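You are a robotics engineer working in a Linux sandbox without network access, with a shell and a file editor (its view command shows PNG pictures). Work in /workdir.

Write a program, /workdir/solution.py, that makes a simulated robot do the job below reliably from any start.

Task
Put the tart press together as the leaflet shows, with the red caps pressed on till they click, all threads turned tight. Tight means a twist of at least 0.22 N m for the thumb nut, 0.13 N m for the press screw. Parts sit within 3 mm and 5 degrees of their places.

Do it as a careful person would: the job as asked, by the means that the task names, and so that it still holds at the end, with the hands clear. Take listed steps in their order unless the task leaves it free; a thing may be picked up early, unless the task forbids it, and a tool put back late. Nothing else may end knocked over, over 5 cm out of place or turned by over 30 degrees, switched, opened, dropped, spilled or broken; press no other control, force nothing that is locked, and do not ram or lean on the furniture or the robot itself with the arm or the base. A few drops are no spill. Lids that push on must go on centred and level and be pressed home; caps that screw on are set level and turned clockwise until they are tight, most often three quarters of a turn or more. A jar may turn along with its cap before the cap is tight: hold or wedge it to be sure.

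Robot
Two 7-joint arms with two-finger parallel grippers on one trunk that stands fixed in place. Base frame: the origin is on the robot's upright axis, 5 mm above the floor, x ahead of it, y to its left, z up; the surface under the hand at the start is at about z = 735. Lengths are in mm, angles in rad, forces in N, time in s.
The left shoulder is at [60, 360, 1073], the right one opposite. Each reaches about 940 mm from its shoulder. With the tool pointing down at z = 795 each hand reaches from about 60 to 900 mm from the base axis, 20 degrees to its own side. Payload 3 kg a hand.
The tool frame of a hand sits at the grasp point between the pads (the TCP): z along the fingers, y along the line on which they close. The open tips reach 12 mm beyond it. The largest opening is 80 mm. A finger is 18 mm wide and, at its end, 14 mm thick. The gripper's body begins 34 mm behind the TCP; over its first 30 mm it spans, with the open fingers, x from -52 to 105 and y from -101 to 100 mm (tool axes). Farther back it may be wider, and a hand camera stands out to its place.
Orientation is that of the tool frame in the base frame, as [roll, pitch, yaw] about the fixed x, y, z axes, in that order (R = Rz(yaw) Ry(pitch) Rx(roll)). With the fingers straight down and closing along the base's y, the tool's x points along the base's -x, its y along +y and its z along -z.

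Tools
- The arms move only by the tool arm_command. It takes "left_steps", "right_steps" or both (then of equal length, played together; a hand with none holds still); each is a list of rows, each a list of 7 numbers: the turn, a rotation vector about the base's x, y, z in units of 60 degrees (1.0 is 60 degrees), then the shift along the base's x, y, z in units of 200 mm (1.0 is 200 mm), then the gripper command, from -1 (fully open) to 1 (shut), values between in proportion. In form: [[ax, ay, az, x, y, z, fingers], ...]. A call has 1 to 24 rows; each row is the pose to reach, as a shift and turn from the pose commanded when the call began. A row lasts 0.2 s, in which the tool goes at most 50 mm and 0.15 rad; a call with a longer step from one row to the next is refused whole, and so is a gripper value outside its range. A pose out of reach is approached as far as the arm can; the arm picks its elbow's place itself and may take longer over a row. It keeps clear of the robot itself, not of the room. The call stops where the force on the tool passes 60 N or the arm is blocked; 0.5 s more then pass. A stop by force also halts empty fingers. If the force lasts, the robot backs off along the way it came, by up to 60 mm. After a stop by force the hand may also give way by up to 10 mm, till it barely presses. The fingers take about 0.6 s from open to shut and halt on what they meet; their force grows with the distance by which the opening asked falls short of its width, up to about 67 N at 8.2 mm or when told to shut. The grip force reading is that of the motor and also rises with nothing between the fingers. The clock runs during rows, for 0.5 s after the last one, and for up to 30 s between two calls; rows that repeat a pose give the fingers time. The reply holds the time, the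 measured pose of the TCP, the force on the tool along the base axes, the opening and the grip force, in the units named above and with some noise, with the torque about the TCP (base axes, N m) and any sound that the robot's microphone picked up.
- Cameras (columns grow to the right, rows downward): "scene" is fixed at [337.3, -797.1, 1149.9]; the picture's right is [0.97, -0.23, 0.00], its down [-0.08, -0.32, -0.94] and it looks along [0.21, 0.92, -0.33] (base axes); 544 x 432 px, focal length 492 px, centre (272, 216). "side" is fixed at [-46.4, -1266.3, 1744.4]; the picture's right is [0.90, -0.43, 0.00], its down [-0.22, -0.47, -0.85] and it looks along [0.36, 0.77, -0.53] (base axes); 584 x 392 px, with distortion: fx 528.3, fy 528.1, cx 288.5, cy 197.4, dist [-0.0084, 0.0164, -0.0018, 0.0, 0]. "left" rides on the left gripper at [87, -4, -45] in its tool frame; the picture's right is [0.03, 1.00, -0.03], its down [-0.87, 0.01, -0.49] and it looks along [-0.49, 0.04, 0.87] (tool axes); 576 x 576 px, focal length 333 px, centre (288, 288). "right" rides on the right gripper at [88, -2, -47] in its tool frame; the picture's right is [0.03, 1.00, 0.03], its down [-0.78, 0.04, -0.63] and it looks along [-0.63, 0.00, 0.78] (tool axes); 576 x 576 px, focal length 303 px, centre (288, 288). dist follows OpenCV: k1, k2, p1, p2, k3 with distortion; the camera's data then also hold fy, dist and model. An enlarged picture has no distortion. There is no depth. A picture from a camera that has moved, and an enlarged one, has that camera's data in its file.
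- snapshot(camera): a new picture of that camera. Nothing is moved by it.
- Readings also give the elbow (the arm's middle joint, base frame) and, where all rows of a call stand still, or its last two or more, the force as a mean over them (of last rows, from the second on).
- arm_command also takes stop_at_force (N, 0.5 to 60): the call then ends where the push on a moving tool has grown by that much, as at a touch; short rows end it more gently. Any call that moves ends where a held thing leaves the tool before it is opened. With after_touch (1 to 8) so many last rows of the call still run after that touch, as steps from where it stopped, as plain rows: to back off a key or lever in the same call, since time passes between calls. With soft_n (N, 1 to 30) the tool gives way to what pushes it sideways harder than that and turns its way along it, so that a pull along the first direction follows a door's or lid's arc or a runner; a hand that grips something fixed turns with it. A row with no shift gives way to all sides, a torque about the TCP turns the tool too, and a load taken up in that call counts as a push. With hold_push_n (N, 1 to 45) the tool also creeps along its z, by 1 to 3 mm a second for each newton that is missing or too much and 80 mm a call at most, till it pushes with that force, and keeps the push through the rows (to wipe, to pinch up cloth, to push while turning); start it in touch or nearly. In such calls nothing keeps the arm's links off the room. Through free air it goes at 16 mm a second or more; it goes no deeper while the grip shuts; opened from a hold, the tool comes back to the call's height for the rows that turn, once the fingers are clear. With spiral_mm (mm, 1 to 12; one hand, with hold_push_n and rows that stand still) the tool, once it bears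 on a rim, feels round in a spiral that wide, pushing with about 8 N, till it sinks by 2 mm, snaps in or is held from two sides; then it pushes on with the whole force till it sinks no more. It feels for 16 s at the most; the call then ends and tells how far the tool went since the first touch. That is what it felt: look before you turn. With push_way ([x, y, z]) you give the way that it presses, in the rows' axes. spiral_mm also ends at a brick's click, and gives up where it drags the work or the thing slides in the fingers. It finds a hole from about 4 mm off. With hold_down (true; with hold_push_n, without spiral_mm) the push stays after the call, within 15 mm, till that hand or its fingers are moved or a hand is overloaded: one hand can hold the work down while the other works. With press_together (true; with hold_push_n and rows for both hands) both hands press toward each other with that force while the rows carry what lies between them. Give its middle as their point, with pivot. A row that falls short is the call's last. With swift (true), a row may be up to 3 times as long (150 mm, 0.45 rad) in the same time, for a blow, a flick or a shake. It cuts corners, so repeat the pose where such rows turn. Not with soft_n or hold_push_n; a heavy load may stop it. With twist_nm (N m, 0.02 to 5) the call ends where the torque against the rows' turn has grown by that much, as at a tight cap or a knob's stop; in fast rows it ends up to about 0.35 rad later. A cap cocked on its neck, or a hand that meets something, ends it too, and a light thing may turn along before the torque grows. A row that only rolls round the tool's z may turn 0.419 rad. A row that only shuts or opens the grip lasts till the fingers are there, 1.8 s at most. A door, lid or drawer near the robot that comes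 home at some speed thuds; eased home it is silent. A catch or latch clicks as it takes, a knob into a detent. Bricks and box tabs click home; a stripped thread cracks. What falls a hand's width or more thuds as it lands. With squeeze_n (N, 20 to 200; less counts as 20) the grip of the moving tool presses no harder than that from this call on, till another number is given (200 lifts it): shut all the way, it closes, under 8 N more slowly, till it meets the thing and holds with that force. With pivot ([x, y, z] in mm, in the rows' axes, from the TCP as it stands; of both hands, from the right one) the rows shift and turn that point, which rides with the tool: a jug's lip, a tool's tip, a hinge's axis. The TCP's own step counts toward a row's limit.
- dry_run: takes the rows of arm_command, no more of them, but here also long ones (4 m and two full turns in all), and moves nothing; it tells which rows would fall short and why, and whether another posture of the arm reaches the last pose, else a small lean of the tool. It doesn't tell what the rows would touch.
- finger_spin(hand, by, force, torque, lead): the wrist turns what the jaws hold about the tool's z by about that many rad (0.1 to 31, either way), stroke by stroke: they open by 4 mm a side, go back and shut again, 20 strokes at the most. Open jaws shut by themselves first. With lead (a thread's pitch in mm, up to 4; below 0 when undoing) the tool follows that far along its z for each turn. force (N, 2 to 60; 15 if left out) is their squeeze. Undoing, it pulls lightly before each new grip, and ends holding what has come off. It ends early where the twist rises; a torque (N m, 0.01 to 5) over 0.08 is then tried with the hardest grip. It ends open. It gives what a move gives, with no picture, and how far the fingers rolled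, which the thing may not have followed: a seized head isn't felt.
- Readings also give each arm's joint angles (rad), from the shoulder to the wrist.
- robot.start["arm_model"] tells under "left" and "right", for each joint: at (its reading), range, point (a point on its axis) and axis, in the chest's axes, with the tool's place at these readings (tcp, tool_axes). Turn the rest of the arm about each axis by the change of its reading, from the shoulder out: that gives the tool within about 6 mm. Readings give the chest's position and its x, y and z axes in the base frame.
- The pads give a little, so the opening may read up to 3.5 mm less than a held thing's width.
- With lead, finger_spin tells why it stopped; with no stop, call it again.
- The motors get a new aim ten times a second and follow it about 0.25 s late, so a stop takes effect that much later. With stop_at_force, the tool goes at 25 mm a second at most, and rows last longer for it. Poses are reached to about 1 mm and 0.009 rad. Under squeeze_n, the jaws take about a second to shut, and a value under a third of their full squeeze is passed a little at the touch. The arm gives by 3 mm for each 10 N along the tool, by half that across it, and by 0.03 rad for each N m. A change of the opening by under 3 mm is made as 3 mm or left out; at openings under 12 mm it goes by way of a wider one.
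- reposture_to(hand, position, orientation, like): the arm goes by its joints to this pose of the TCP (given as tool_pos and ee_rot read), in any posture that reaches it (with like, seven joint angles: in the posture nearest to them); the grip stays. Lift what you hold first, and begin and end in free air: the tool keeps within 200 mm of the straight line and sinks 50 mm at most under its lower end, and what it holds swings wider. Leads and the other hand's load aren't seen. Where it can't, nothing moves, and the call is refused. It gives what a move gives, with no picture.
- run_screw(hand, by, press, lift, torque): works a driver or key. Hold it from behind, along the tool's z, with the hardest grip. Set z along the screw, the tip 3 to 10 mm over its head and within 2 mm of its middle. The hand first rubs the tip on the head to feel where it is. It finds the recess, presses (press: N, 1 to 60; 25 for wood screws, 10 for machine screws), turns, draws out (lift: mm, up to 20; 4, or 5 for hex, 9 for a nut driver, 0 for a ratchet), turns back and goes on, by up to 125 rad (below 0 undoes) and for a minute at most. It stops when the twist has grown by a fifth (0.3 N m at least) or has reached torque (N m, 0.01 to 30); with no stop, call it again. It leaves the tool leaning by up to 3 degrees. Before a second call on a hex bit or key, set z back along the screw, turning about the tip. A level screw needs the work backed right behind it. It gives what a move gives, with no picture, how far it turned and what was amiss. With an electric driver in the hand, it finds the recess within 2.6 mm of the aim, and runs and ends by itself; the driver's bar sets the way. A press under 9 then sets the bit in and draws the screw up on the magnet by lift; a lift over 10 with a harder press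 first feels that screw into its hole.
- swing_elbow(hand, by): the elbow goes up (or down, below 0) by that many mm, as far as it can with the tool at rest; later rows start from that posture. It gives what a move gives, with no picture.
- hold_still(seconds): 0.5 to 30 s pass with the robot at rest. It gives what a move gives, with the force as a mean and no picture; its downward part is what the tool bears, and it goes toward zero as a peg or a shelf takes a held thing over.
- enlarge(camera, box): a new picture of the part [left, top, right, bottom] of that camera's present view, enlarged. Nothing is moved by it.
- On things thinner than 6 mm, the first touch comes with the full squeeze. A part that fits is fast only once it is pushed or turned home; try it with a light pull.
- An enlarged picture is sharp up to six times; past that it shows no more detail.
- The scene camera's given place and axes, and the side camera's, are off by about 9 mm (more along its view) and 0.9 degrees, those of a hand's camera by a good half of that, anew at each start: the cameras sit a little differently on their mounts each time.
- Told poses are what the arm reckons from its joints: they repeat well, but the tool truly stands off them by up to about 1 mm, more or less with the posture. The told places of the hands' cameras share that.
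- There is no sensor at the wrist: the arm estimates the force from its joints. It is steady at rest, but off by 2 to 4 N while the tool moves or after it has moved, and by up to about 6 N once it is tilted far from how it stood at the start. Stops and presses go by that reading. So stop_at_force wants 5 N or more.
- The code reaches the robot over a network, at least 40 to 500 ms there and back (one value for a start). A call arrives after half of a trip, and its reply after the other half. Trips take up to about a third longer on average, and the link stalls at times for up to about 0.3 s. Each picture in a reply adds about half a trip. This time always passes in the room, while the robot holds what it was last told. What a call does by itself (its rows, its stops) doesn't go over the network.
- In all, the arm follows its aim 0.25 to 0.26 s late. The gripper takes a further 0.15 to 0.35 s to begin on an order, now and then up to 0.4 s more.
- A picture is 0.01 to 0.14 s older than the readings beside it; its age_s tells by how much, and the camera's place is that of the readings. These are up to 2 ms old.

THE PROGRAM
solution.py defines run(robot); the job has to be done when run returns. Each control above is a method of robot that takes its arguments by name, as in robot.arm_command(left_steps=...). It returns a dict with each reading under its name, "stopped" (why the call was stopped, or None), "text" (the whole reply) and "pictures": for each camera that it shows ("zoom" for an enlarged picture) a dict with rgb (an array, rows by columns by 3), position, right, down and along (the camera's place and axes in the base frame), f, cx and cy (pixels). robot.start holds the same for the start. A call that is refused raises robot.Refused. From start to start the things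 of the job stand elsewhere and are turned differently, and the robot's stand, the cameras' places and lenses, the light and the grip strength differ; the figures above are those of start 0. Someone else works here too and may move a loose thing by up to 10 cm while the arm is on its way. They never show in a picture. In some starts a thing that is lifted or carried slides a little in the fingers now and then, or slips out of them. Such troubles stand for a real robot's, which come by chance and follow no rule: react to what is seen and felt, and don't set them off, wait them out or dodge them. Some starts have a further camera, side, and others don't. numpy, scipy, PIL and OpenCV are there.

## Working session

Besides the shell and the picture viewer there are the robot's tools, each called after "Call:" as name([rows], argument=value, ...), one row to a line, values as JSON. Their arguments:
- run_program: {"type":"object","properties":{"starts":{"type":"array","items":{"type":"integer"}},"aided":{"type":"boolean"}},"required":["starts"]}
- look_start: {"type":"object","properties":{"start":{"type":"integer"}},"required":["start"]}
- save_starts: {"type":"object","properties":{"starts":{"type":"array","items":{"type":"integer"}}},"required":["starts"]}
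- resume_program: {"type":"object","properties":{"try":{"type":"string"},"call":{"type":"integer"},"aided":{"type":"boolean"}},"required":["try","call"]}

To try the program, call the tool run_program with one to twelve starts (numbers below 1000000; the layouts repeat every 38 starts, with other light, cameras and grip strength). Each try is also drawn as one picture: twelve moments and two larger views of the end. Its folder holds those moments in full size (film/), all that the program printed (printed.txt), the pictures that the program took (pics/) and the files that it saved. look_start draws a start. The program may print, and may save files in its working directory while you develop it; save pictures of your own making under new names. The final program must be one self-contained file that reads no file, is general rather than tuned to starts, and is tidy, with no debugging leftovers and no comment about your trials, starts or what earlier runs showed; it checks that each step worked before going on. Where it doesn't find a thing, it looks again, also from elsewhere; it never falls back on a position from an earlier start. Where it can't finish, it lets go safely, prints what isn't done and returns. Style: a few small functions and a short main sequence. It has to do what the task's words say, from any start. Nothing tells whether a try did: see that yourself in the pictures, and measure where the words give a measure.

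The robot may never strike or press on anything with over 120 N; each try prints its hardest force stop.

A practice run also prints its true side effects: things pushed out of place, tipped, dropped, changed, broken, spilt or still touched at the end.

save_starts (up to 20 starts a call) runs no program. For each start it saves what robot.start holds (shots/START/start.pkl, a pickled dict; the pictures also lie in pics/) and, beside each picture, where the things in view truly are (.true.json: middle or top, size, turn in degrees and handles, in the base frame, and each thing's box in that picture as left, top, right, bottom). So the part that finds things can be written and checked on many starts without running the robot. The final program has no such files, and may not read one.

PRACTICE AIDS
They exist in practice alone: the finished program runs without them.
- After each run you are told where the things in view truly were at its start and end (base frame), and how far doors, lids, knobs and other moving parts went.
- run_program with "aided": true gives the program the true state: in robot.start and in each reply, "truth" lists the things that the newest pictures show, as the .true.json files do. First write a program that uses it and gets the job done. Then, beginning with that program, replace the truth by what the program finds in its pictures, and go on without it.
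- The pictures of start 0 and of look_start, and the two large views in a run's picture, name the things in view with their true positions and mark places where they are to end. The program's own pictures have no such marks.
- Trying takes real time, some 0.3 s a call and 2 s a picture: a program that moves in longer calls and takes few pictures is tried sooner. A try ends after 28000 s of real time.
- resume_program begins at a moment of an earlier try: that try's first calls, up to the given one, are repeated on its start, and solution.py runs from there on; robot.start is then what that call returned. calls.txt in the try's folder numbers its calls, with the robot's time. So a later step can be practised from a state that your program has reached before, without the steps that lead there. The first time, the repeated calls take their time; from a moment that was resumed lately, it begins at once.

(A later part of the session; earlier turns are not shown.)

View /tmp/l0.png

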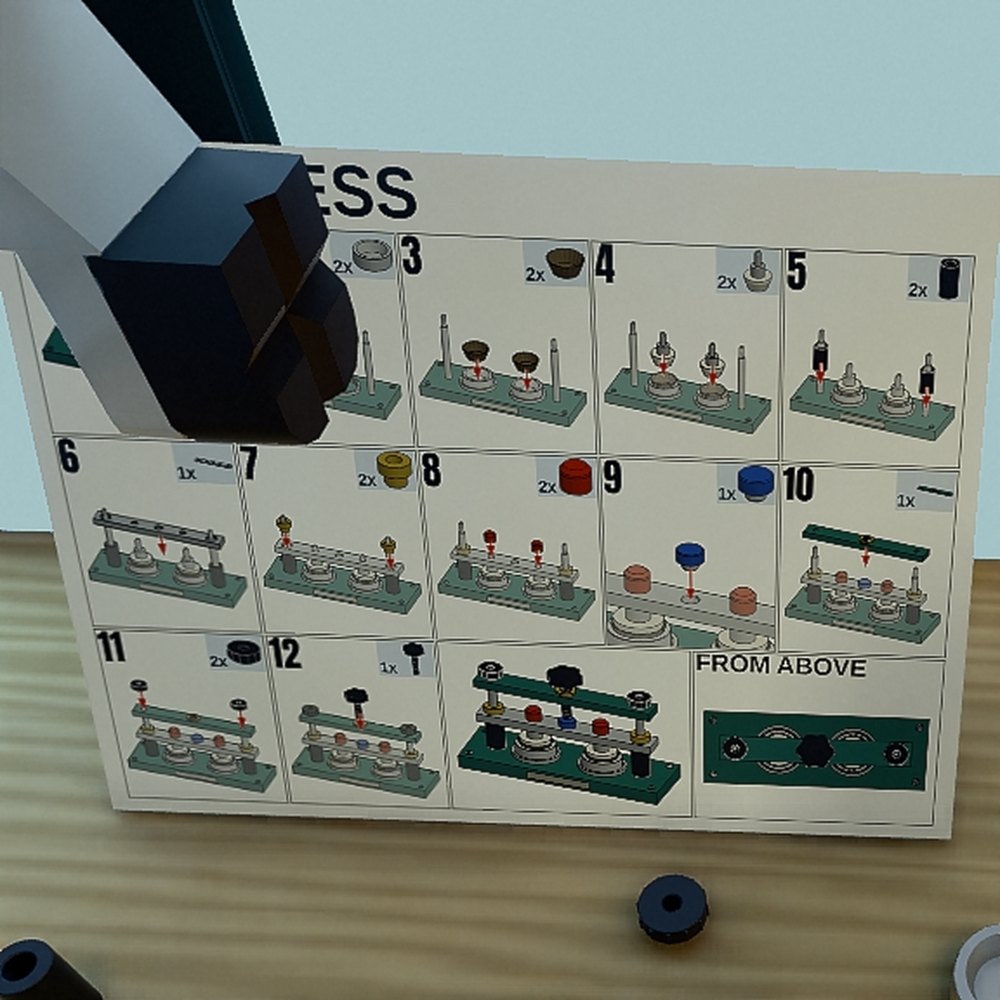

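```bash
cd /workdir; python3 - <<'E'
from PIL import Image
import glob
fs=sorted(glob.glob('/workdir/runs/003_start0/pics/*zoom*.png'))
W=Image.new('RGB',(576*3,576*3))
for i,f in enumerate(fs[1:9]):
    W.paste(Image.open(f).rotate(180),((i%3)*576,(i//3)*576))
W.paste(Image.open(fs[10]),(1152,1152))
W.save('/tmp/a.png')
W=Image.new('RGB',(2*900,900))
for i,f in enumerate(fs[11:13]):
    im=Image.open(f);print(im.size)
    W.paste(im.resize((900,int(900*im.size[1]/im.size[0])),Image.LANCZOS),(i*900,0))
W.save('/tmp/b.png')
import json,collections
for s in range(28):
    for cam in ['scene']:
        d=json.load(open(f'shots/{s}/pics/000_{cam}.true.json'))['things']
        print(s,len(d),{t['name']:t['size'] for t in d}, d[0]['foot_top_z'], set(t['tilt'] for t in d))
E
```

```text
(544, 432)
(544, 432)
0 16 {'press die': [52.0, 52.0, 18.0], 'fluted tart tin': [46.0, 45.0, 17.0], 'press plunger': [41.0, 41.0, 55.0], 'stop sleeve': [24.0, 23.0, 42.0], 'guide bush': [25.0, 25.0, 20.0], 'ram bar': [233.0, 32.0, 11.0], 'thrust pad': [22.0, 22.0, 17.0], 'press bridge': [233.0, 32.0, 15.0], 'plunger cap': [21.0, 21.0, 17.0], 'thumb nut': [30.0, 28.0, 15.0]} [735.0, 752.0] {0}
1 16 {'press die': [56.0, 56.0, 19.0], 'fluted tart tin': [49.0, 48.0, 18.0], 'press plunger': [44.0, 44.0, 59.0], 'stop sleeve': [26.0, 25.0, 45.0], 'guide bush': [27.0, 27.0, 21.0], 'ram bar': [249.0, 34.0, 12.0], 'thrust pad': [24.0, 24.0, 18.0], 'press bridge': [249.0, 34.0, 16.0], 'plunger cap': [22.0, 22.0, 18.0], 'thumb nut': [32.0, 30.0, 16.0]} [748.0, 767.0] {0}
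2 16 {'press die': [55.0, 55.0, 19.0], 'fluted tart tin': [48.0, 47.0, 18.0], 'press plunger': [43.0, 43.0, 58.0], 'stop sleeve': [26.0, 24.0, 44.0], 'guide bush': [27.0, 27.0, 21.0], 'ram bar': [247.0, 34.0, 12.0], 'thrust pad': [24.0, 24.0, 18.0], 'press bridge': [247.0, 34.0, 16.0], 'plunger cap': [22.0, 22.0, 18.0], 'thumb nut': [32.0, 30.0, 16.0]} [742.0, 761.0] {0}
3 16 {'press die': [53.0, 53.0, 18.0], 'fluted tart tin': [47.0, 45.0, 17.0], 'press plunger': [42.0, 42.0, 56.0], 'stop sleeve': [25.0, 23.0, 43.0], 'guide bush': [26.0, 26.0, 20.0], 'ram bar': [238.0, 32.0, 11.0], 'thrust pad': [23.0, 23.0, 17.0], 'press bridge': [238.0, 32.0, 15.0], 'plunger cap': [21.0, 21.0, 17.0], 'thumb nut': [30.0, 29.0, 15.0]} [745.0, 763.0] {0}
4 16 {'press die': [55.0, 55.0, 19.0], 'fluted tart tin': [48.0, 47.0, 18.0], 'press plunger': [43.0, 43.0, 58.0], 'stop sleeve': [25.0, 24.0, 44.0], 'guide bush': [26.0, 26.0, 20.0], 'ram bar': [244.0, 33.0, 12.0], 'thrust pad': [23.0, 23.0, 18.0], 'press bridge': [244.0, 33.0, 16.0], 'plunger cap': [21.0, 21.0, 18.0], 'thumb nut': [31.0, 30.0, 16.0]} [745.0, 764.0] {0}
5 16 {'press die': [52.0, 52.0, 18.0], 'fluted tart tin': [45.0, 44.0, 17.0], 'press plunger': [41.0, 41.0, 55.0], 'stop sleeve': [24.0, 23.0, 41.0], 'guide bush': [25.0, 25.0, 19.0], 'ram bar': [232.0, 31.0, 11.0], 'thrust pad': [22.0, 22.0, 17.0], 'press bridge': [232.0, 31.0, 15.0], 'plunger cap': [20.0, 20.0, 17.0], 'thumb nut': [30.0, 28.0, 15.0]} [733.0, 751.0] {0}
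6 16 {'press die': [53.0, 53.0, 18.0], 'fluted tart tin': [46.0, 45.0, 17.0], 'press plunger': [41.0, 41.0, 55.0], 'stop sleeve': [24.0, 23.0, 42.0], 'guide bush': [25.0, 25.0, 20.0], 'ram bar': [235.0, 32.0, 11.0], 'thrust pad': [23.0, 23.0, 17.0], 'press bridge': [235.0, 32.0, 15.0], 'plunger cap': [21.0, 21.0, 17.0], 'thumb nut': [30.0, 29.0, 15.0]} [742.0, 759.0] {0}
7 16 {'press die': [53.0, 53.0, 18.0], 'fluted tart tin': [47.0, 45.0, 17.0], 'press plunger': [42.0, 42.0, 56.0], 'stop sleeve': [25.0, 24.0, 43.0], 'guide bush': [26.0, 26.0, 20.0], 'ram bar': [238.0, 32.0, 11.0], 'thrust pad': [23.0, 23.0, 17.0], 'press bridge': [238.0, 32.0, 15.0], 'plunger cap': [21.0, 21.0, 17.0], 'thumb nut': [30.0, 29.0, 15.0]} [735.0, 753.0] {0}
8 16 {'press die': [54.0, 54.0, 18.0], 'fluted tart tin': [47.0, 46.0, 17.0], 'press plunger': [42.0, 42.0, 56.0], 'stop sleeve': [25.0, 24.0, 43.0], 'guide bush': [26.0, 26.0, 20.0], 'ram bar': [239.0, 32.0, 11.0], 'thrust pad': [23.0, 23.0, 17.0], 'press bridge': [239.0, 32.0, 15.0], 'plunger cap': [21.0, 21.0, 17.0], 'thumb nut': [31.0, 29.0, 15.0]} [739.0, 757.0] {0}
9 16 {'press die': [53.0, 53.0, 18.0], 'fluted tart tin': [46.0, 45.0, 17.0], 'press plunger': [41.0, 41.0, 56.0], 'stop sleeve': [24.0, 23.0, 42.0], 'guide bush': [25.0, 25.0, 20.0], 'ram bar': [235.0, 32.0, 11.0], 'thrust pad': [23.0, 23.0, 17.0], 'press bridge': [235.0, 32.0, 15.0], 'plunger cap': [21.0, 21.0, 17.0], 'thumb nut': [30.0, 29.0, 15.0]} [739.0, 757.0] {0}
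10 16 {'press die': [56.0, 56.0, 19.0], 'fluted tart tin': [49.0, 48.0, 18.0], 'press plunger': [44.0, 44.0, 59.0], 'stop sleeve': [26.0, 25.0, 45.0], 'guide bush': [27.0, 27.0, 21.0], 'ram bar': [249.0, 34.0, 12.0], 'thrust pad': [24.0, 24.0, 18.0], 'press bridge': [249.0, 34.0, 16.0], 'plunger cap': [22.0, 22.0, 18.0], 'thumb nut': [32.0, 30.0, 16.0]} [739.0, 758.0] {0}
11 16 {'press die': [53.0, 53.0, 18.0], 'fluted tart tin': [46.0, 45.0, 17.0], 'press plunger': [41.0, 41.0, 56.0], 'stop sleeve': [25.0, 23.0, 42.0], 'guide bush': [26.0, 26.0, 20.0], 'ram bar': [236.0, 32.0, 11.0], 'thrust pad': [23.0, 23.0, 17.0], 'press bridge': [236.0, 32.0, 15.0], 'plunger cap': [21.0, 21.0, 17.0], 'thumb nut': [30.0, 29.0, 15.0]} [746.0, 764.0] {0}
12 16 {'press die': [52.0, 52.0, 18.0], 'fluted tart tin': [45.0, 44.0, 17.0], 'press plunger': [41.0, 41.0, 55.0], 'stop sleeve': [24.0, 23.0, 42.0], 'guide bush': [25.0, 25.0, 19.0], 'ram bar': [232.0, 32.0, 11.0], 'thrust pad': [22.0, 22.0, 17.0], 'press bridge': [232.0, 32.0, 15.0], 'plunger cap': [20.0, 20.0, 17.0], 'thumb nut': [30.0, 28.0, 15.0]} [748.0, 766.0] {0}
13 16 {'press die': [55.0, 55.0, 19.0], 'fluted tart tin': [48.0, 47.0, 18.0], 'press plunger': [43.0, 43.0, 58.0], 'stop sleeve': [26.0, 24.0, 44.0], 'guide bush': [27.0, 27.0, 21.0], 'ram bar': [247.0, 34.0, 12.0], 'thrust pad': [24.0, 24.0, 18.0], 'press bridge': [247.0, 34.0, 16.0], 'plunger cap': [22.0, 22.0, 18.0], 'thumb nut': [32.0, 30.0, 16.0]} [741.0, 760.0] {0}
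14 16 {'press die': [56.0, 56.0, 19.0], 'fluted tart tin': [49.0, 48.0, 18.0], 'press plunger': [44.0, 44.0, 59.0], 'stop sleeve': [26.0, 25.0, 45.0], 'guide bush': [27.0, 27.0, 21.0], 'ram bar': [250.0, 34.0, 12.0], 'thrust pad': [24.0, 24.0, 18.0], 'press bridge': [250.0, 34.0, 16.0], 'plunger cap': [22.0, 22.0, 18.0], 'thumb nut': [32.0, 30.0, 16.0]} [747.0, 766.0] {0}
15 16 {'press die': [56.0, 56.0, 19.0], 'fluted tart tin': [49.0, 47.0, 18.0], 'press plunger': [43.0, 43.0, 59.0], 'stop sleeve': [26.0, 25.0, 44.0], 'guide bush': [27.0, 27.0, 21.0], 'ram bar': [248.0, 34.0, 12.0], 'thrust pad': [24.0, 24.0, 18.0], 'press bridge': [248.0, 34.0, 16.0], 'plunger cap': [22.0, 22.0, 18.0], 'thumb nut': [32.0, 30.0, 16.0]} [738.0, 757.0] {0}
16 16 {'press die': [53.0, 53.0, 18.0], 'fluted tart tin': [46.0, 45.0, 17.0], 'press plunger': [41.0, 41.0, 55.0], 'stop sleeve': [24.0, 23.0, 42.0], 'guide bush': [25.0, 25.0, 20.0], 'ram bar': [235.0, 32.0, 11.0], 'thrust pad': [23.0, 23.0, 17.0], 'press bridge': [235.0, 32.0, 15.0], 'plunger cap': [21.0, 21.0, 17.0], 'thumb nut': [30.0, 29.0, 15.0]} [741.0, 759.0] {0}
17 16 {'press die': [53.0, 53.0, 18.0], 'fluted tart tin': [46.0, 45.0, 17.0], 'press plunger': [41.0, 41.0, 56.0], 'stop sleeve': [25.0, 23.0, 42.0], 'guide bush': [26.0, 26.0, 20.0], 'ram bar': [236.0, 32.0, 11.0], 'thrust pad': [23.0, 23.0, 17.0], 'press bridge': [236.0, 32.0, 15.0], 'plunger cap': [21.0, 21.0, 17.0], 'thumb nut': [30.0, 29.0, 15.0]} [748.0, 766.0] {0}
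18 16 {'press die': [53.0, 53.0, 18.0], 'fluted tart tin': [46.0, 45.0, 17.0], 'press plunger': [41.0, 41.0, 55.0], 'stop sleeve': [24.0, 23.0, 42.0], 'guide bush': [25.0, 25.0, 20.0], 'ram bar': [235.0, 32.0, 11.0], 'thrust pad': [23.0, 23.0, 17.0], 'press bridge': [235.0, 32.0, 15.0], 'plunger cap': [21.0, 21.0, 17.0], 'thumb nut': [30.0, 29.0, 15.0]} [734.0, 752.0] {0}
19 16 {'press die': [52.0, 52.0, 18.0], 'fluted tart tin': [46.0, 44.0, 17.0], 'press plunger': [41.0, 41.0, 55.0], 'stop sleeve': [24.0, 23.0, 42.0], 'guide bush': [25.0, 25.0, 20.0], 'ram bar': [233.0, 32.0, 11.0], 'thrust pad': [22.0, 22.0, 17.0], 'press bridge': [233.0, 32.0, 15.0], 'plunger cap': [20.0, 20.0, 17.0], 'thumb nut': [30.0, 28.0, 15.0]} [732.0, 750.0] {0}
20 16 {'press die': [55.0, 55.0, 19.0], 'fluted tart tin': [49.0, 47.0, 18.0], 'press plunger': [43.0, 43.0, 58.0], 'stop sleeve': [26.0, 24.0, 44.0], 'guide bush': [27.0, 27.0, 21.0], 'ram bar': [248.0, 34.0, 12.0], 'thrust pad': [24.0, 24.0, 18.0], 'press bridge': [248.0, 34.0, 16.0], 'plunger cap': [22.0, 22.0, 18.0], 'thumb nut': [32.0, 30.0, 16.0]} [748.0, 767.0] {0}
21 16 {'press die': [52.0, 52.0, 18.0], 'fluted tart tin': [46.0, 44.0, 17.0], 'press plunger': [41.0, 41.0, 55.0], 'stop sleeve': [24.0, 23.0, 42.0], 'guide bush': [25.0, 25.0, 20.0], 'ram bar': [233.0, 32.0, 11.0], 'thrust pad': [22.0, 22.0, 17.0], 'press bridge': [233.0, 32.0, 15.0], 'plunger cap': [20.0, 20.0, 17.0], 'thumb nut': [30.0, 28.0, 15.0]} [743.0, 760.0] {0}
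22 16 {'press die': [52.0, 52.0, 18.0], 'fluted tart tin': [46.0, 45.0, 17.0], 'press plunger': [41.0, 41.0, 55.0], 'stop sleeve': [24.0, 23.0, 42.0], 'guide bush': [25.0, 25.0, 20.0], 'ram bar': [234.0, 32.0, 11.0], 'thrust pad': [22.0, 22.0, 17.0], 'press bridge': [234.0, 32.0, 15.0], 'plunger cap': [21.0, 21.0, 17.0], 'thumb nut': [30.0, 28.0, 15.0]} [737.0, 755.0] {0}
23 16 {'press die': [54.0, 54.0, 18.0], 'fluted tart tin': [47.0, 46.0, 17.0], 'press plunger': [42.0, 42.0, 57.0], 'stop sleeve': [25.0, 24.0, 43.0], 'guide bush': [26.0, 26.0, 20.0], 'ram bar': [241.0, 33.0, 12.0], 'thrust pad': [23.0, 23.0, 17.0], 'press bridge': [241.0, 33.0, 15.0], 'plunger cap': [21.0, 21.0, 17.0], 'thumb nut': [31.0, 29.0, 15.0]} [745.0, 764.0] {0}
24 16 {'press die': [53.0, 53.0, 18.0], 'fluted tart tin': [46.0, 45.0, 17.0], 'press plunger': [41.0, 41.0, 56.0], 'stop sleeve': [25.0, 23.0, 42.0], 'guide bush': [25.0, 25.0, 20.0], 'ram bar': [236.0, 32.0, 11.0], 'thrust pad': [23.0, 23.0, 17.0], 'press bridge': [236.0, 32.0, 15.0], 'plunger cap': [21.0, 21.0, 17.0], 'thumb nut': [30.0, 29.0, 15.0]} [739.0, 757.0] {0}
25 16 {'press die': [55.0, 55.0, 19.0], 'fluted tart tin': [48.0, 47.0, 18.0], 'press plunger': [43.0, 43.0, 58.0], 'stop sleeve': [26.0, 24.0, 44.0], 'guide bush': [27.0, 27.0, 21.0], 'ram bar': [246.0, 33.0, 12.0], 'thrust pad': [24.0, 24.0, 18.0], 'press bridge': [246.0, 33.0, 16.0], 'plunger cap': [22.0, 22.0, 18.0], 'thumb nut': [31.0, 30.0, 16.0]} [744.0, 762.0] {0}
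26 16 {'press die': [54.0, 54.0, 18.0], 'fluted tart tin': [47.0, 46.0, 17.0], 'press plunger': [42.0, 42.0, 57.0], 'stop sleeve': [25.0, 24.0, 43.0], 'guide bush': [26.0, 26.0, 20.0], 'ram bar': [240.0, 33.0, 12.0], 'thrust pad': [23.0, 23.0, 17.0], 'press bridge': [240.0, 33.0, 15.0], 'plunger cap': [21.0, 21.0, 17.0], 'thumb nut': [31.0, 29.0, 15.0]} [746.0, 765.0] {0}
27 16 {'press die': [53.0, 53.0, 18.0], 'fluted tart tin': [46.0, 45.0, 17.0], 'press plunger': [41.0, 41.0, 55.0], 'stop sleeve': [24.0, 23.0, 42.0], 'guide bush': [25.0, 25.0, 20.0], 'ram bar': [235.0, 32.0, 11.0], 'thrust pad': [23.0, 23.0, 17.0], 'press bridge': [235.0, 32.0, 15.0], 'plunger cap': [21.0, 21.0, 17.0], 'thumb nut': [30.0, 29.0, 15.0]} [733.0, 751.0] {0}
```

View /tmp/a.png

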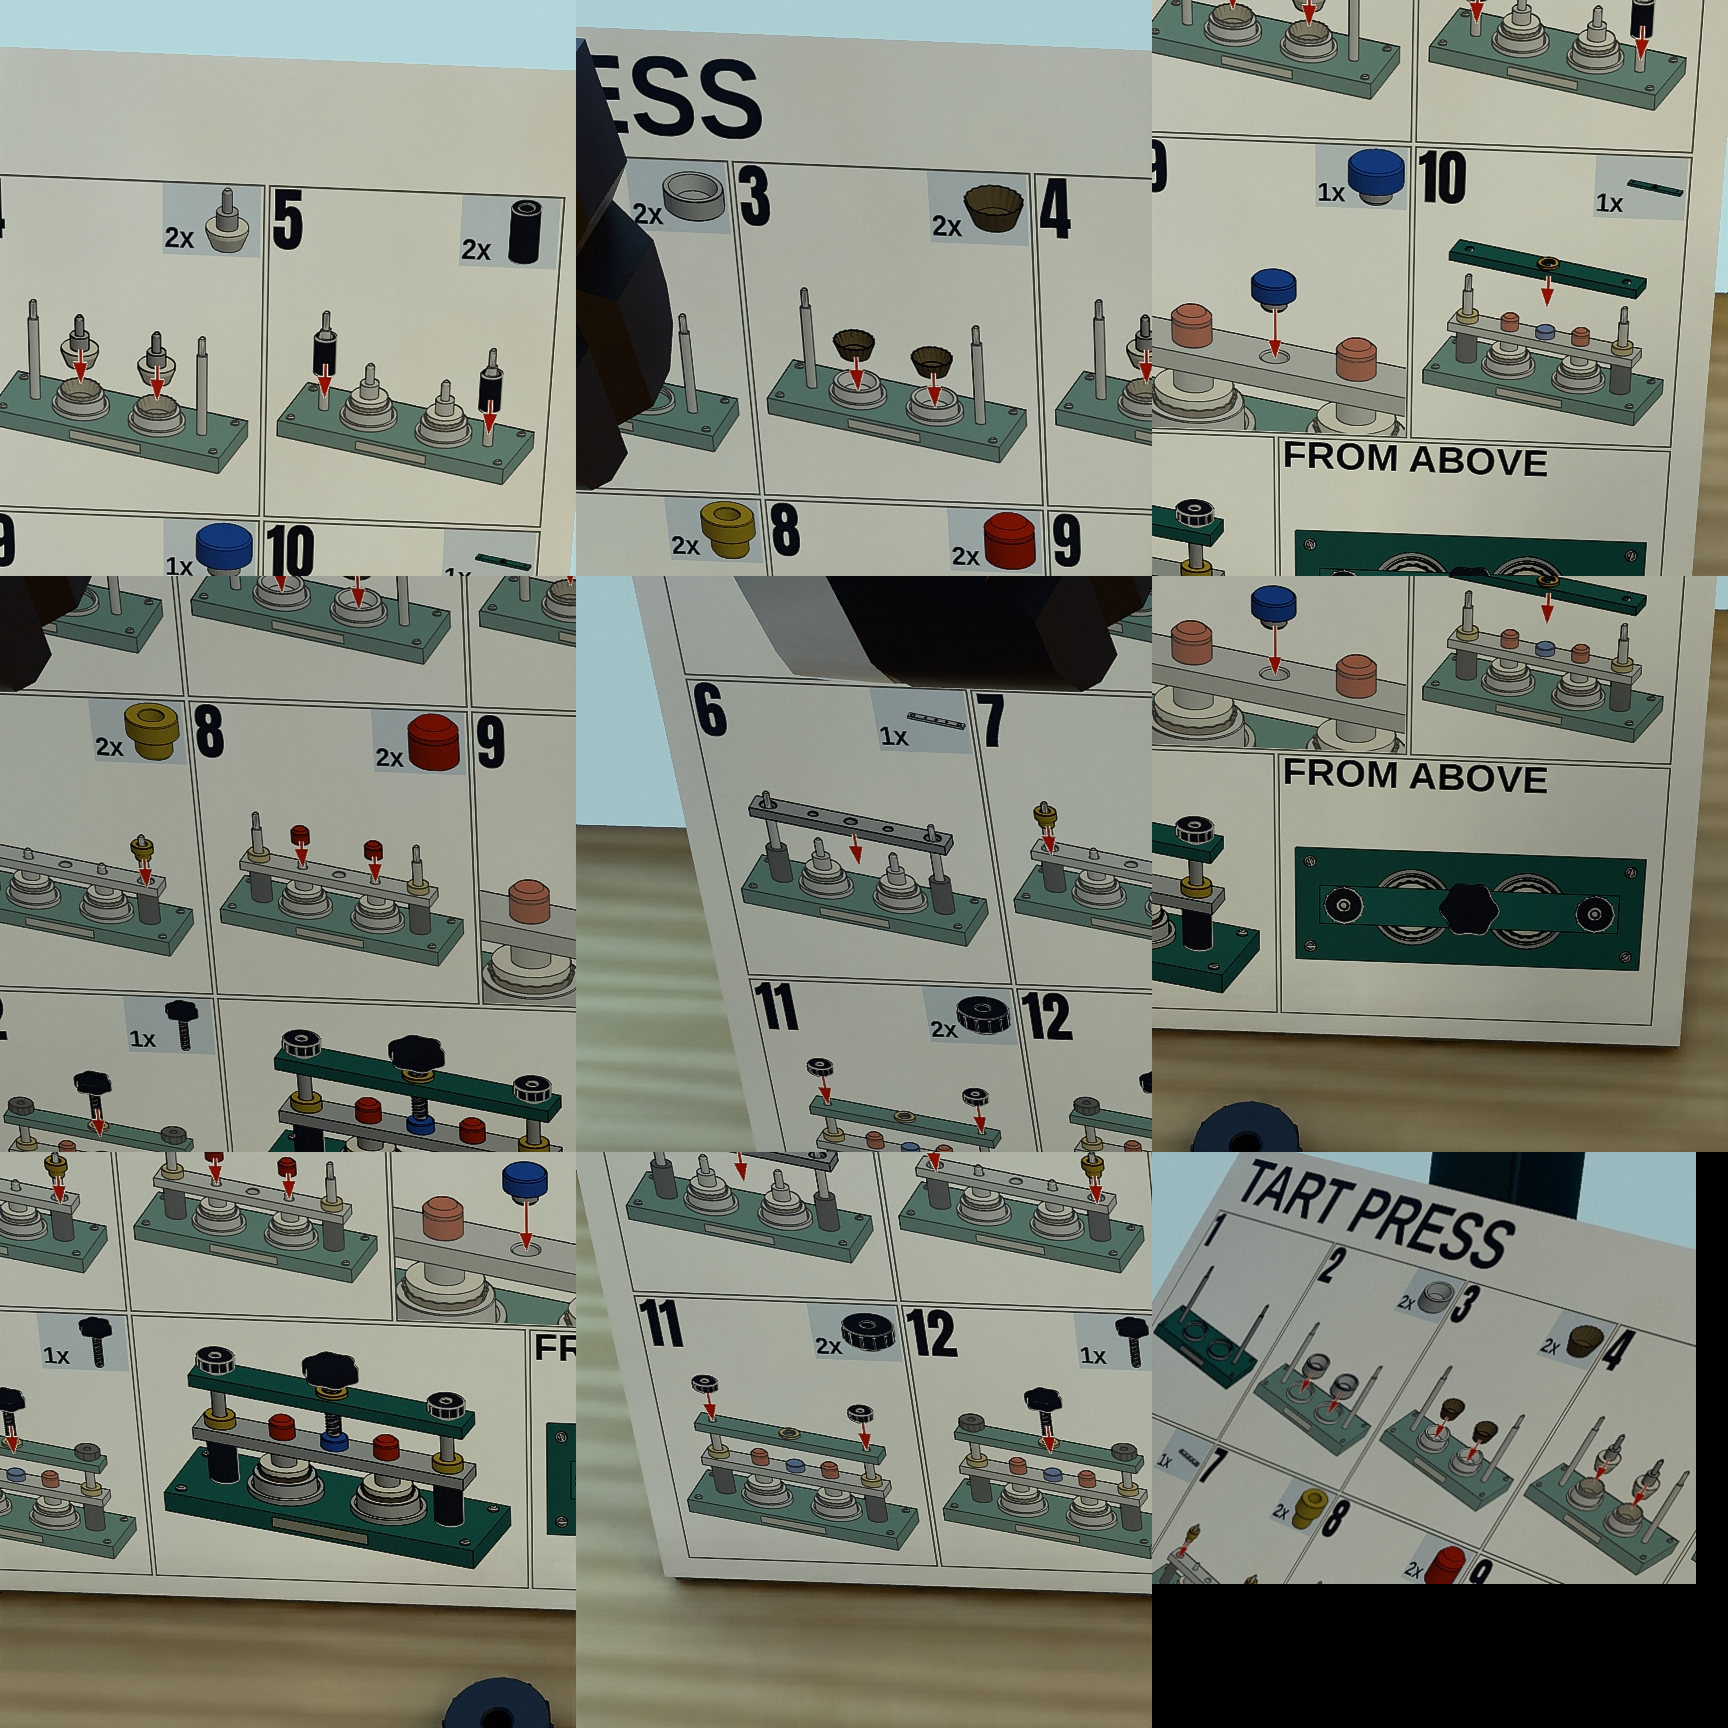

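View /tmp/b.png

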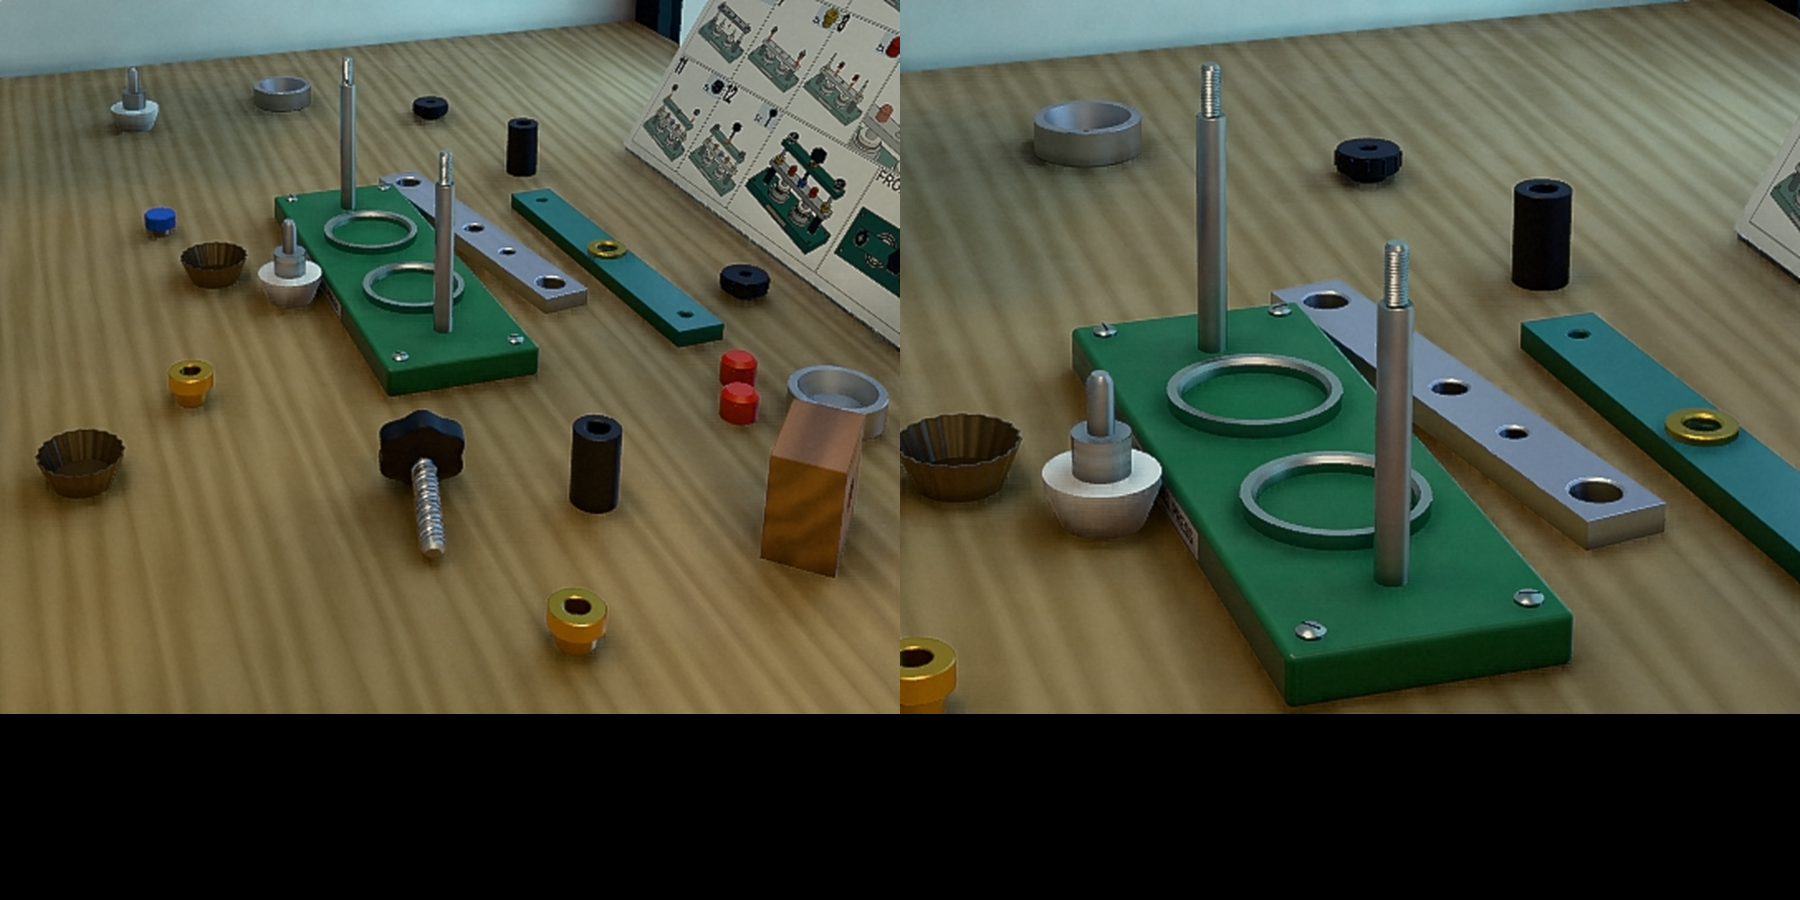

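```bash
cd /workdir; python3 - <<'E'
import json,pickle,numpy as np,cv2
from scipy.spatial.transform import Rotation as Rot
allp={}
for s in range(28):
    d=json.load(open(f'shots/{s}/pics/000_scene.true.json'))['things']
    for t in d: allp.setdefault(t['name'],[]).append(t['centre']+[t['yaw']])
    st=pickle.load(open(f'shots/{s}/start.pkl','rb'))
    o=f'{s} '
    for h in ['left','right']:
        R=Rot.from_euler('xyz',st[h+'_ee_rot']).as_matrix();p=np.array(st[h+'_tool_pos']);c=st['pictures'][h]
        al=R.T@c['along']
        o+=f"{p.round()} {st[h+'_ee_rot'][2]} cam{(R.T@(c['position']-p)).round()} pit{np.degrees(np.arctan2(-al[0],al[2])):.0f} f{c['f']:.0f} {'D' if 'dist' in c else ''}| "
    print(o,st['chest position'],np.round(st['chest axes'][0],2),len(st['pictures']), 'dist' in st['pictures']['scene'])
for k,v in allp.items():
    v=np.array(v);print(k,v.min(0),v.max(0))
print(np.array(allp['ram bar'])[:,[0,1,3]].tolist());print(np.array(allp['press bridge'])[:,[0,1,3]].tolist())
E
```

```text
0 [ 438.  284. 1122.] 3.14 cam[ 86.  -5. -46.] pit30 f333 | [ 640. -111. 1131.] 3.14 cam[ 88.  -1. -47.] pit39 f303 |  [0.2, -0.2, 1073.1] [ 1. -0.  0.] 4 False
1 [ 637.  184. 1095.] 3.141 cam[ 89.  -5. -44.] pit31 f330 | [ 612. -337. 1121.] 3.14 cam[ 90.  -5. -43.] pit37 f282 |  [-0.1, -0.0, 1073.0] [ 1. -0.  0.] 4 False
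2 [ 588.  200. 1116.] 3.141 cam[ 93.   2. -46.] pit31 f296 | [ 532. -262. 1130.] -3.141 cam[ 91.   5. -48.] pit34 f312 |  [-0.0, -0.0, 1073.0] [1. 0. 0.] 4 False
3 [ 572.  178. 1108.] -3.142 cam[ 91.   0. -48.] pit38 f269 | [ 603. -251. 1136.] -3.141 cam[ 94.  -4. -48.] pit39 f272 |  [0.1, 0.1, 1073.0] [ 1. -0.  0.] 4 False
4 [ 553.  283. 1117.] -3.141 cam[ 89.  -3. -45.] pit31 f273 | [ 564. -110. 1109.] 3.142 cam[ 89.   5. -45.] pit38 f273 |  [0.0, 0.1, 1073.1] [ 1. -0.  0.] 4 False
5 [ 446.  254. 1051.] 3.136 cam[ 92.  -7. -47.] pit36 f324 | [ 530. -102. 1064.] 3.141 cam[ 92.   0. -47.] pit38 f277 |  [-0.1, -0.1, 1073.2] [1. 0. 0.] 4 False
6 [ 613.  202. 1115.] 3.141 cam[ 84.  -0. -45.] pit34 f296 | [ 590. -287. 1057.] 3.141 cam[ 84.   3. -43.] pit39 f288 |  [-0.2, -0.1, 1072.9] [1. 0. 0.] 4 False
7 [ 406.   63. 1058.] -3.141 cam[ 91.   5. -47.] pit36 f314 | [ 402. -362. 1077.] -3.142 cam[ 84.   6. -46.] pit35 f303 |  [-0.1, 0.0, 1072.9] [1. 0. 0.] 4 False
8 [ 610.  276. 1134.] -3.142 cam[ 92.   1. -46.] pit30 f319 | [ 520. -189. 1063.] -3.142 cam[ 91.   6. -45.] pit30 f320 |  [0.0, -0.1, 1072.9] [1. 0. 0.] 4 False
9 [ 606.  249. 1090.] -3.14 cam[ 91.  -7. -43.] pit31 f296 | [ 542. -262. 1137.] -3.141 cam[ 85.   1. -47.] pit38 f306 |  [0.1, 0.1, 1072.9] [1. 0. 0.] 4 False
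10 [ 573.  312. 1084.] 3.14 cam[ 86.  -4. -42.] pit36 f297 | [ 505. -177. 1073.] 3.14 cam[ 91.  -2. -43.] pit35 f315 |  [0.2, 0.1, 1073.0] [ 1. -0.  0.] 4 False
11 [ 422.  514. 1070.] 3.14 cam[ 91.  -7. -46.] pit31 f283 | [ 623.   -9. 1143.] 3.14 cam[ 88.   2. -48.] pit33 f320 |  [0.1, 0.1, 1073.0] [ 1. -0.  0.] 4 False
12 [ 646.  158. 1115.] -3.141 cam[ 82.  -0. -43.] pit32 f331 | [ 454. -297. 1054.] 3.142 cam[ 93.   1. -48.] pit36 f265 |  [0.0, 0.0, 1073.1] [1. 0. 0.] 4 False
13 [ 624.  271. 1044.] 3.14 cam[ 81.  -3. -43.] pit35 f265 | [ 602. -242. 1142.] 3.14 cam[ 91.   1. -42.] pit36 f290 |  [0.0, 0.1, 1073.1] [ 1. -0.  0.] 4 False
14 [ 560.  254. 1077.] 3.14 cam[ 86.  -4. -47.] pit38 f279 | [ 502. -195. 1117.] -3.142 cam[ 92.  -5. -47.] pit30 f311 |  [-0.1, -0.0, 1073.1] [ 1. -0.  0.] 4 False
15 [ 610.  222. 1146.] -3.142 cam[ 95.  -5. -49.] pit31 f270 | [ 528. -200. 1147.] 3.14 cam[ 92.   6. -46.] pit31 f333 |  [-0.1, 0.0, 1072.9] [ 1. -0.  0.] 4 False
16 [ 581.  322. 1129.] 3.14 cam[ 84.   1. -43.] pit34 f282 | [ 527. -150. 1064.] -3.142 cam[ 92.  -2. -46.] pit38 f282 |  [-0.1, 0.1, 1073.1] [ 1. -0.  0.] 4 False
17 [ 571.  218. 1111.] 3.141 cam[ 92.   2. -46.] pit34 f268 | [ 539. -255. 1085.] 3.141 cam[ 91.   1. -43.] pit38 f274 |  [-0.0, -0.0, 1073.0] [1. 0. 0.] 4 False
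18 [ 590.  207. 1096.] 3.14 cam[ 93.  -2. -49.] pit29 f310 | [ 536. -302. 1038.] 3.138 cam[ 92.   6. -48.] pit38 f314 |  [0.1, -0.0, 1073.0] [ 1. -0.  0.] 4 False
19 [ 464.  328. 1118.] 3.141 cam[ 88.   1. -48.] pit39 f335 | [ 517. -132. 1061.] 3.14 cam[ 86.  -5. -44.] pit31 f276 |  [-0.1, 0.1, 1073.1] [ 1. -0.  0.] 4 False
20 [ 466.  282. 1101.] -3.141 cam[ 91.   3. -44.] pit34 f289 | [ 505. -136. 1070.] -3.142 cam[ 84.  -6. -43.] pit29 f320 |  [0.1, 0.1, 1073.1] [1. 0. 0.] 4 False
21 [ 644.  209. 1134.] -3.14 cam[ 84.  -3. -47.] pit37 f323 | [ 484. -266. 1056.] -3.14 cam[ 88.   6. -45.] pit29 f278 |  [-0.1, 0.1, 1073.1] [1. 0. 0.] 4 False
22 [ 605.  167. 1082.] 3.142 cam[ 86.  -1. -48.] pit37 f325 | [ 510. -302. 1117.] -3.141 cam[ 94.   1. -48.] pit34 f294 |  [0.1, -0.0, 1073.2] [1. 0. 0.] 4 False
23 [ 568.  328. 1070.] -3.138 cam[ 85.   0. -44.] pit32 f266 | [ 576. -172. 1118.] 3.142 cam[ 88.   0. -48.] pit29 f311 |  [-0.1, 0.1, 1073.0] [1. 0. 0.] 4 False
24 [ 489.  284. 1079.] -3.142 cam[ 89.   0. -44.] pit33 f318 | [ 544. -245. 1042.] 3.142 cam[ 85.   1. -46.] pit32 f290 |  [0.1, 0.0, 1072.9] [ 1. -0.  0.] 4 False
25 [ 641.  277. 1150.] -3.14 cam[ 87.  -7. -45.] pit33 f270 | [ 606. -220. 1095.] -3.138 cam[ 91.   0. -43.] pit32 f294 |  [-0.1, -0.1, 1072.9] [1. 0. 0.] 4 False
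26 [ 511.  187. 1120.] 3.14 cam[ 90.  -6. -43.] pit31 f305 | [ 504. -237. 1049.] -3.142 cam[ 87.  -4. -44.] pit38 f298 |  [0.0, -0.1, 1073.0] [ 1. -0.  0.] 4 False
27 [ 492.  295. 1087.] -3.142 cam[ 85.   2. -43.] pit33 f319 | [ 597. -115. 1133.] -3.142 cam[ 90.   3. -43.] pit29 f315 |  [-0.1, -0.1, 1073.0] [1. 0. 0.] 4 False
press die [ 382. -418.  741. -178.] [873. 481. 758. 170.]
fluted tart tin [ 355. -446.  740. -180.] [910. 439. 757. 159.]
press plunger [ 371. -406.  759. -172.] [859. 553. 778. 173.]
stop sleeve [ 410. -424.  753. -173.] [917. 538. 771. 179.]
guide bush [ 352. -439.  742. -174.] [795. 444. 759. 177.]
ram bar [ 443. -143.  737. -104.] [825. 280. 754. 104.]
thrust pad [ 344. -430.  740. -178.] [793. 411. 757. 163.]
press bridge [ 452. -134.  739. -112.] [879. 216. 756. 110.]
plunger cap [ 318. -410.  740. -168.] [946. 510. 757. 176.]
thumb nut [ 425. -304.  739. -166.] [824. 438. 756. 166.]
[[668.0, 79.0, -79.0], [659.0, 58.0, -84.0], [767.0, -48.0, -78.0], [703.0, 83.0, -96.0], [754.0, 193.0, 98.0], [795.0, 154.0, -75.0], [808.0, 47.0, 91.0], [762.0, -27.0, 100.0], [750.0, -84.0, -99.0], [807.0, -18.0, 104.0], [702.0, 46.0, -88.0], [740.0, 280.0, 83.0], [758.0, -128.0, -86.0], [761.0, -14.0, -92.0], [778.0, -12.0, -91.0], [443.0, -8.0, 94.0], [765.0, 106.0, 97.0], [675.0, 82.0, -95.0], [716.0, 142.0, 78.0], [687.0, 67.0, -78.0], [696.0, 62.0, -100.0], [778.0, -40.0, 91.0], [709.0, -60.0, -77.0], [655.0, -15.0, 104.0], [755.0, -143.0, 93.0], [715.0, 20.0, 80.0], [825.0, 81.0, -104.0], [708.0, 138.0, -98.0]]
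[[741.0, 17.0, -86.0], [740.0, 29.0, -88.0], [672.0, 131.0, -80.0], [775.0, 141.0, -99.0], [675.0, 216.0, 109.0], [714.0, -4.0, 92.0], [452.0, -134.0, 110.0], [684.0, 104.0, 99.0], [681.0, -41.0, 88.0], [708.0, -26.0, -100.0], [752.0, 59.0, -88.0], [826.0, 54.0, 76.0], [673.0, -39.0, -88.0], [687.0, -6.0, 84.0], [709.0, 8.0, -83.0], [650.0, -48.0, 96.0], [688.0, 101.0, 99.0], [767.0, 125.0, 84.0], [772.0, -54.0, -85.0], [787.0, 35.0, -73.0], [822.0, 200.0, 82.0], [687.0, -126.0, 85.0], [794.0, 112.0, -112.0], [723.0, -2.0, -83.0], [685.0, -45.0, -103.0], [803.0, 76.0, -81.0], [879.0, -48.0, -94.0], [779.0, -6.0, 100.0]]
```

```bash
cd /workdir; python3 - <<'E'
import json,pickle,numpy as np,cv2
def ortho(c,z,X,Y):
    P=np.stack([X,Y,np.full_like(X,z)],-1)-c['position']
    d=P@c['along'];u=c['cx']+c['f']*(P@c['right'])/d;v=c['cy']+c['f']*(P@c['down'])/d
    h,w=c['rgb'].shape[:2]
    return cv2.remap(c['rgb'],u.astype('f4'),v.astype('f4'),cv2.INTER_LINEAR),(d>0)&(u>0)&(v>0)&(u<w-1)&(v<h-1)
X,Y=np.meshgrid(np.arange(1000,250,-2.5),np.arange(600,-650,-2.5),indexing='ij')
ims=[]
for s in range(20):
    st=pickle.load(open(f'shots/{s}/start.pkl','rb'))
    z=json.load(open(f'shots/{s}/pics/000_scene.true.json'))['things'][0]['foot_top_z'][0]
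    out=np.zeros(X.shape+(3,),'u1')
    for cam in ['side','scene','left','right']:
        im,m=ortho(st['pictures'][cam],z+8,X,Y);out[m]=im[m]
    cv2.putText(out,str(s),(5,20),0,0.7,(255,255,0),2)
    ims.append(out)
cv2.imwrite('/tmp/a.png',np.vstack([np.hstack(ims[i*4:i*4+4]) for i in range(5)])[...,::-1])
E
```

```text
(no output)
```

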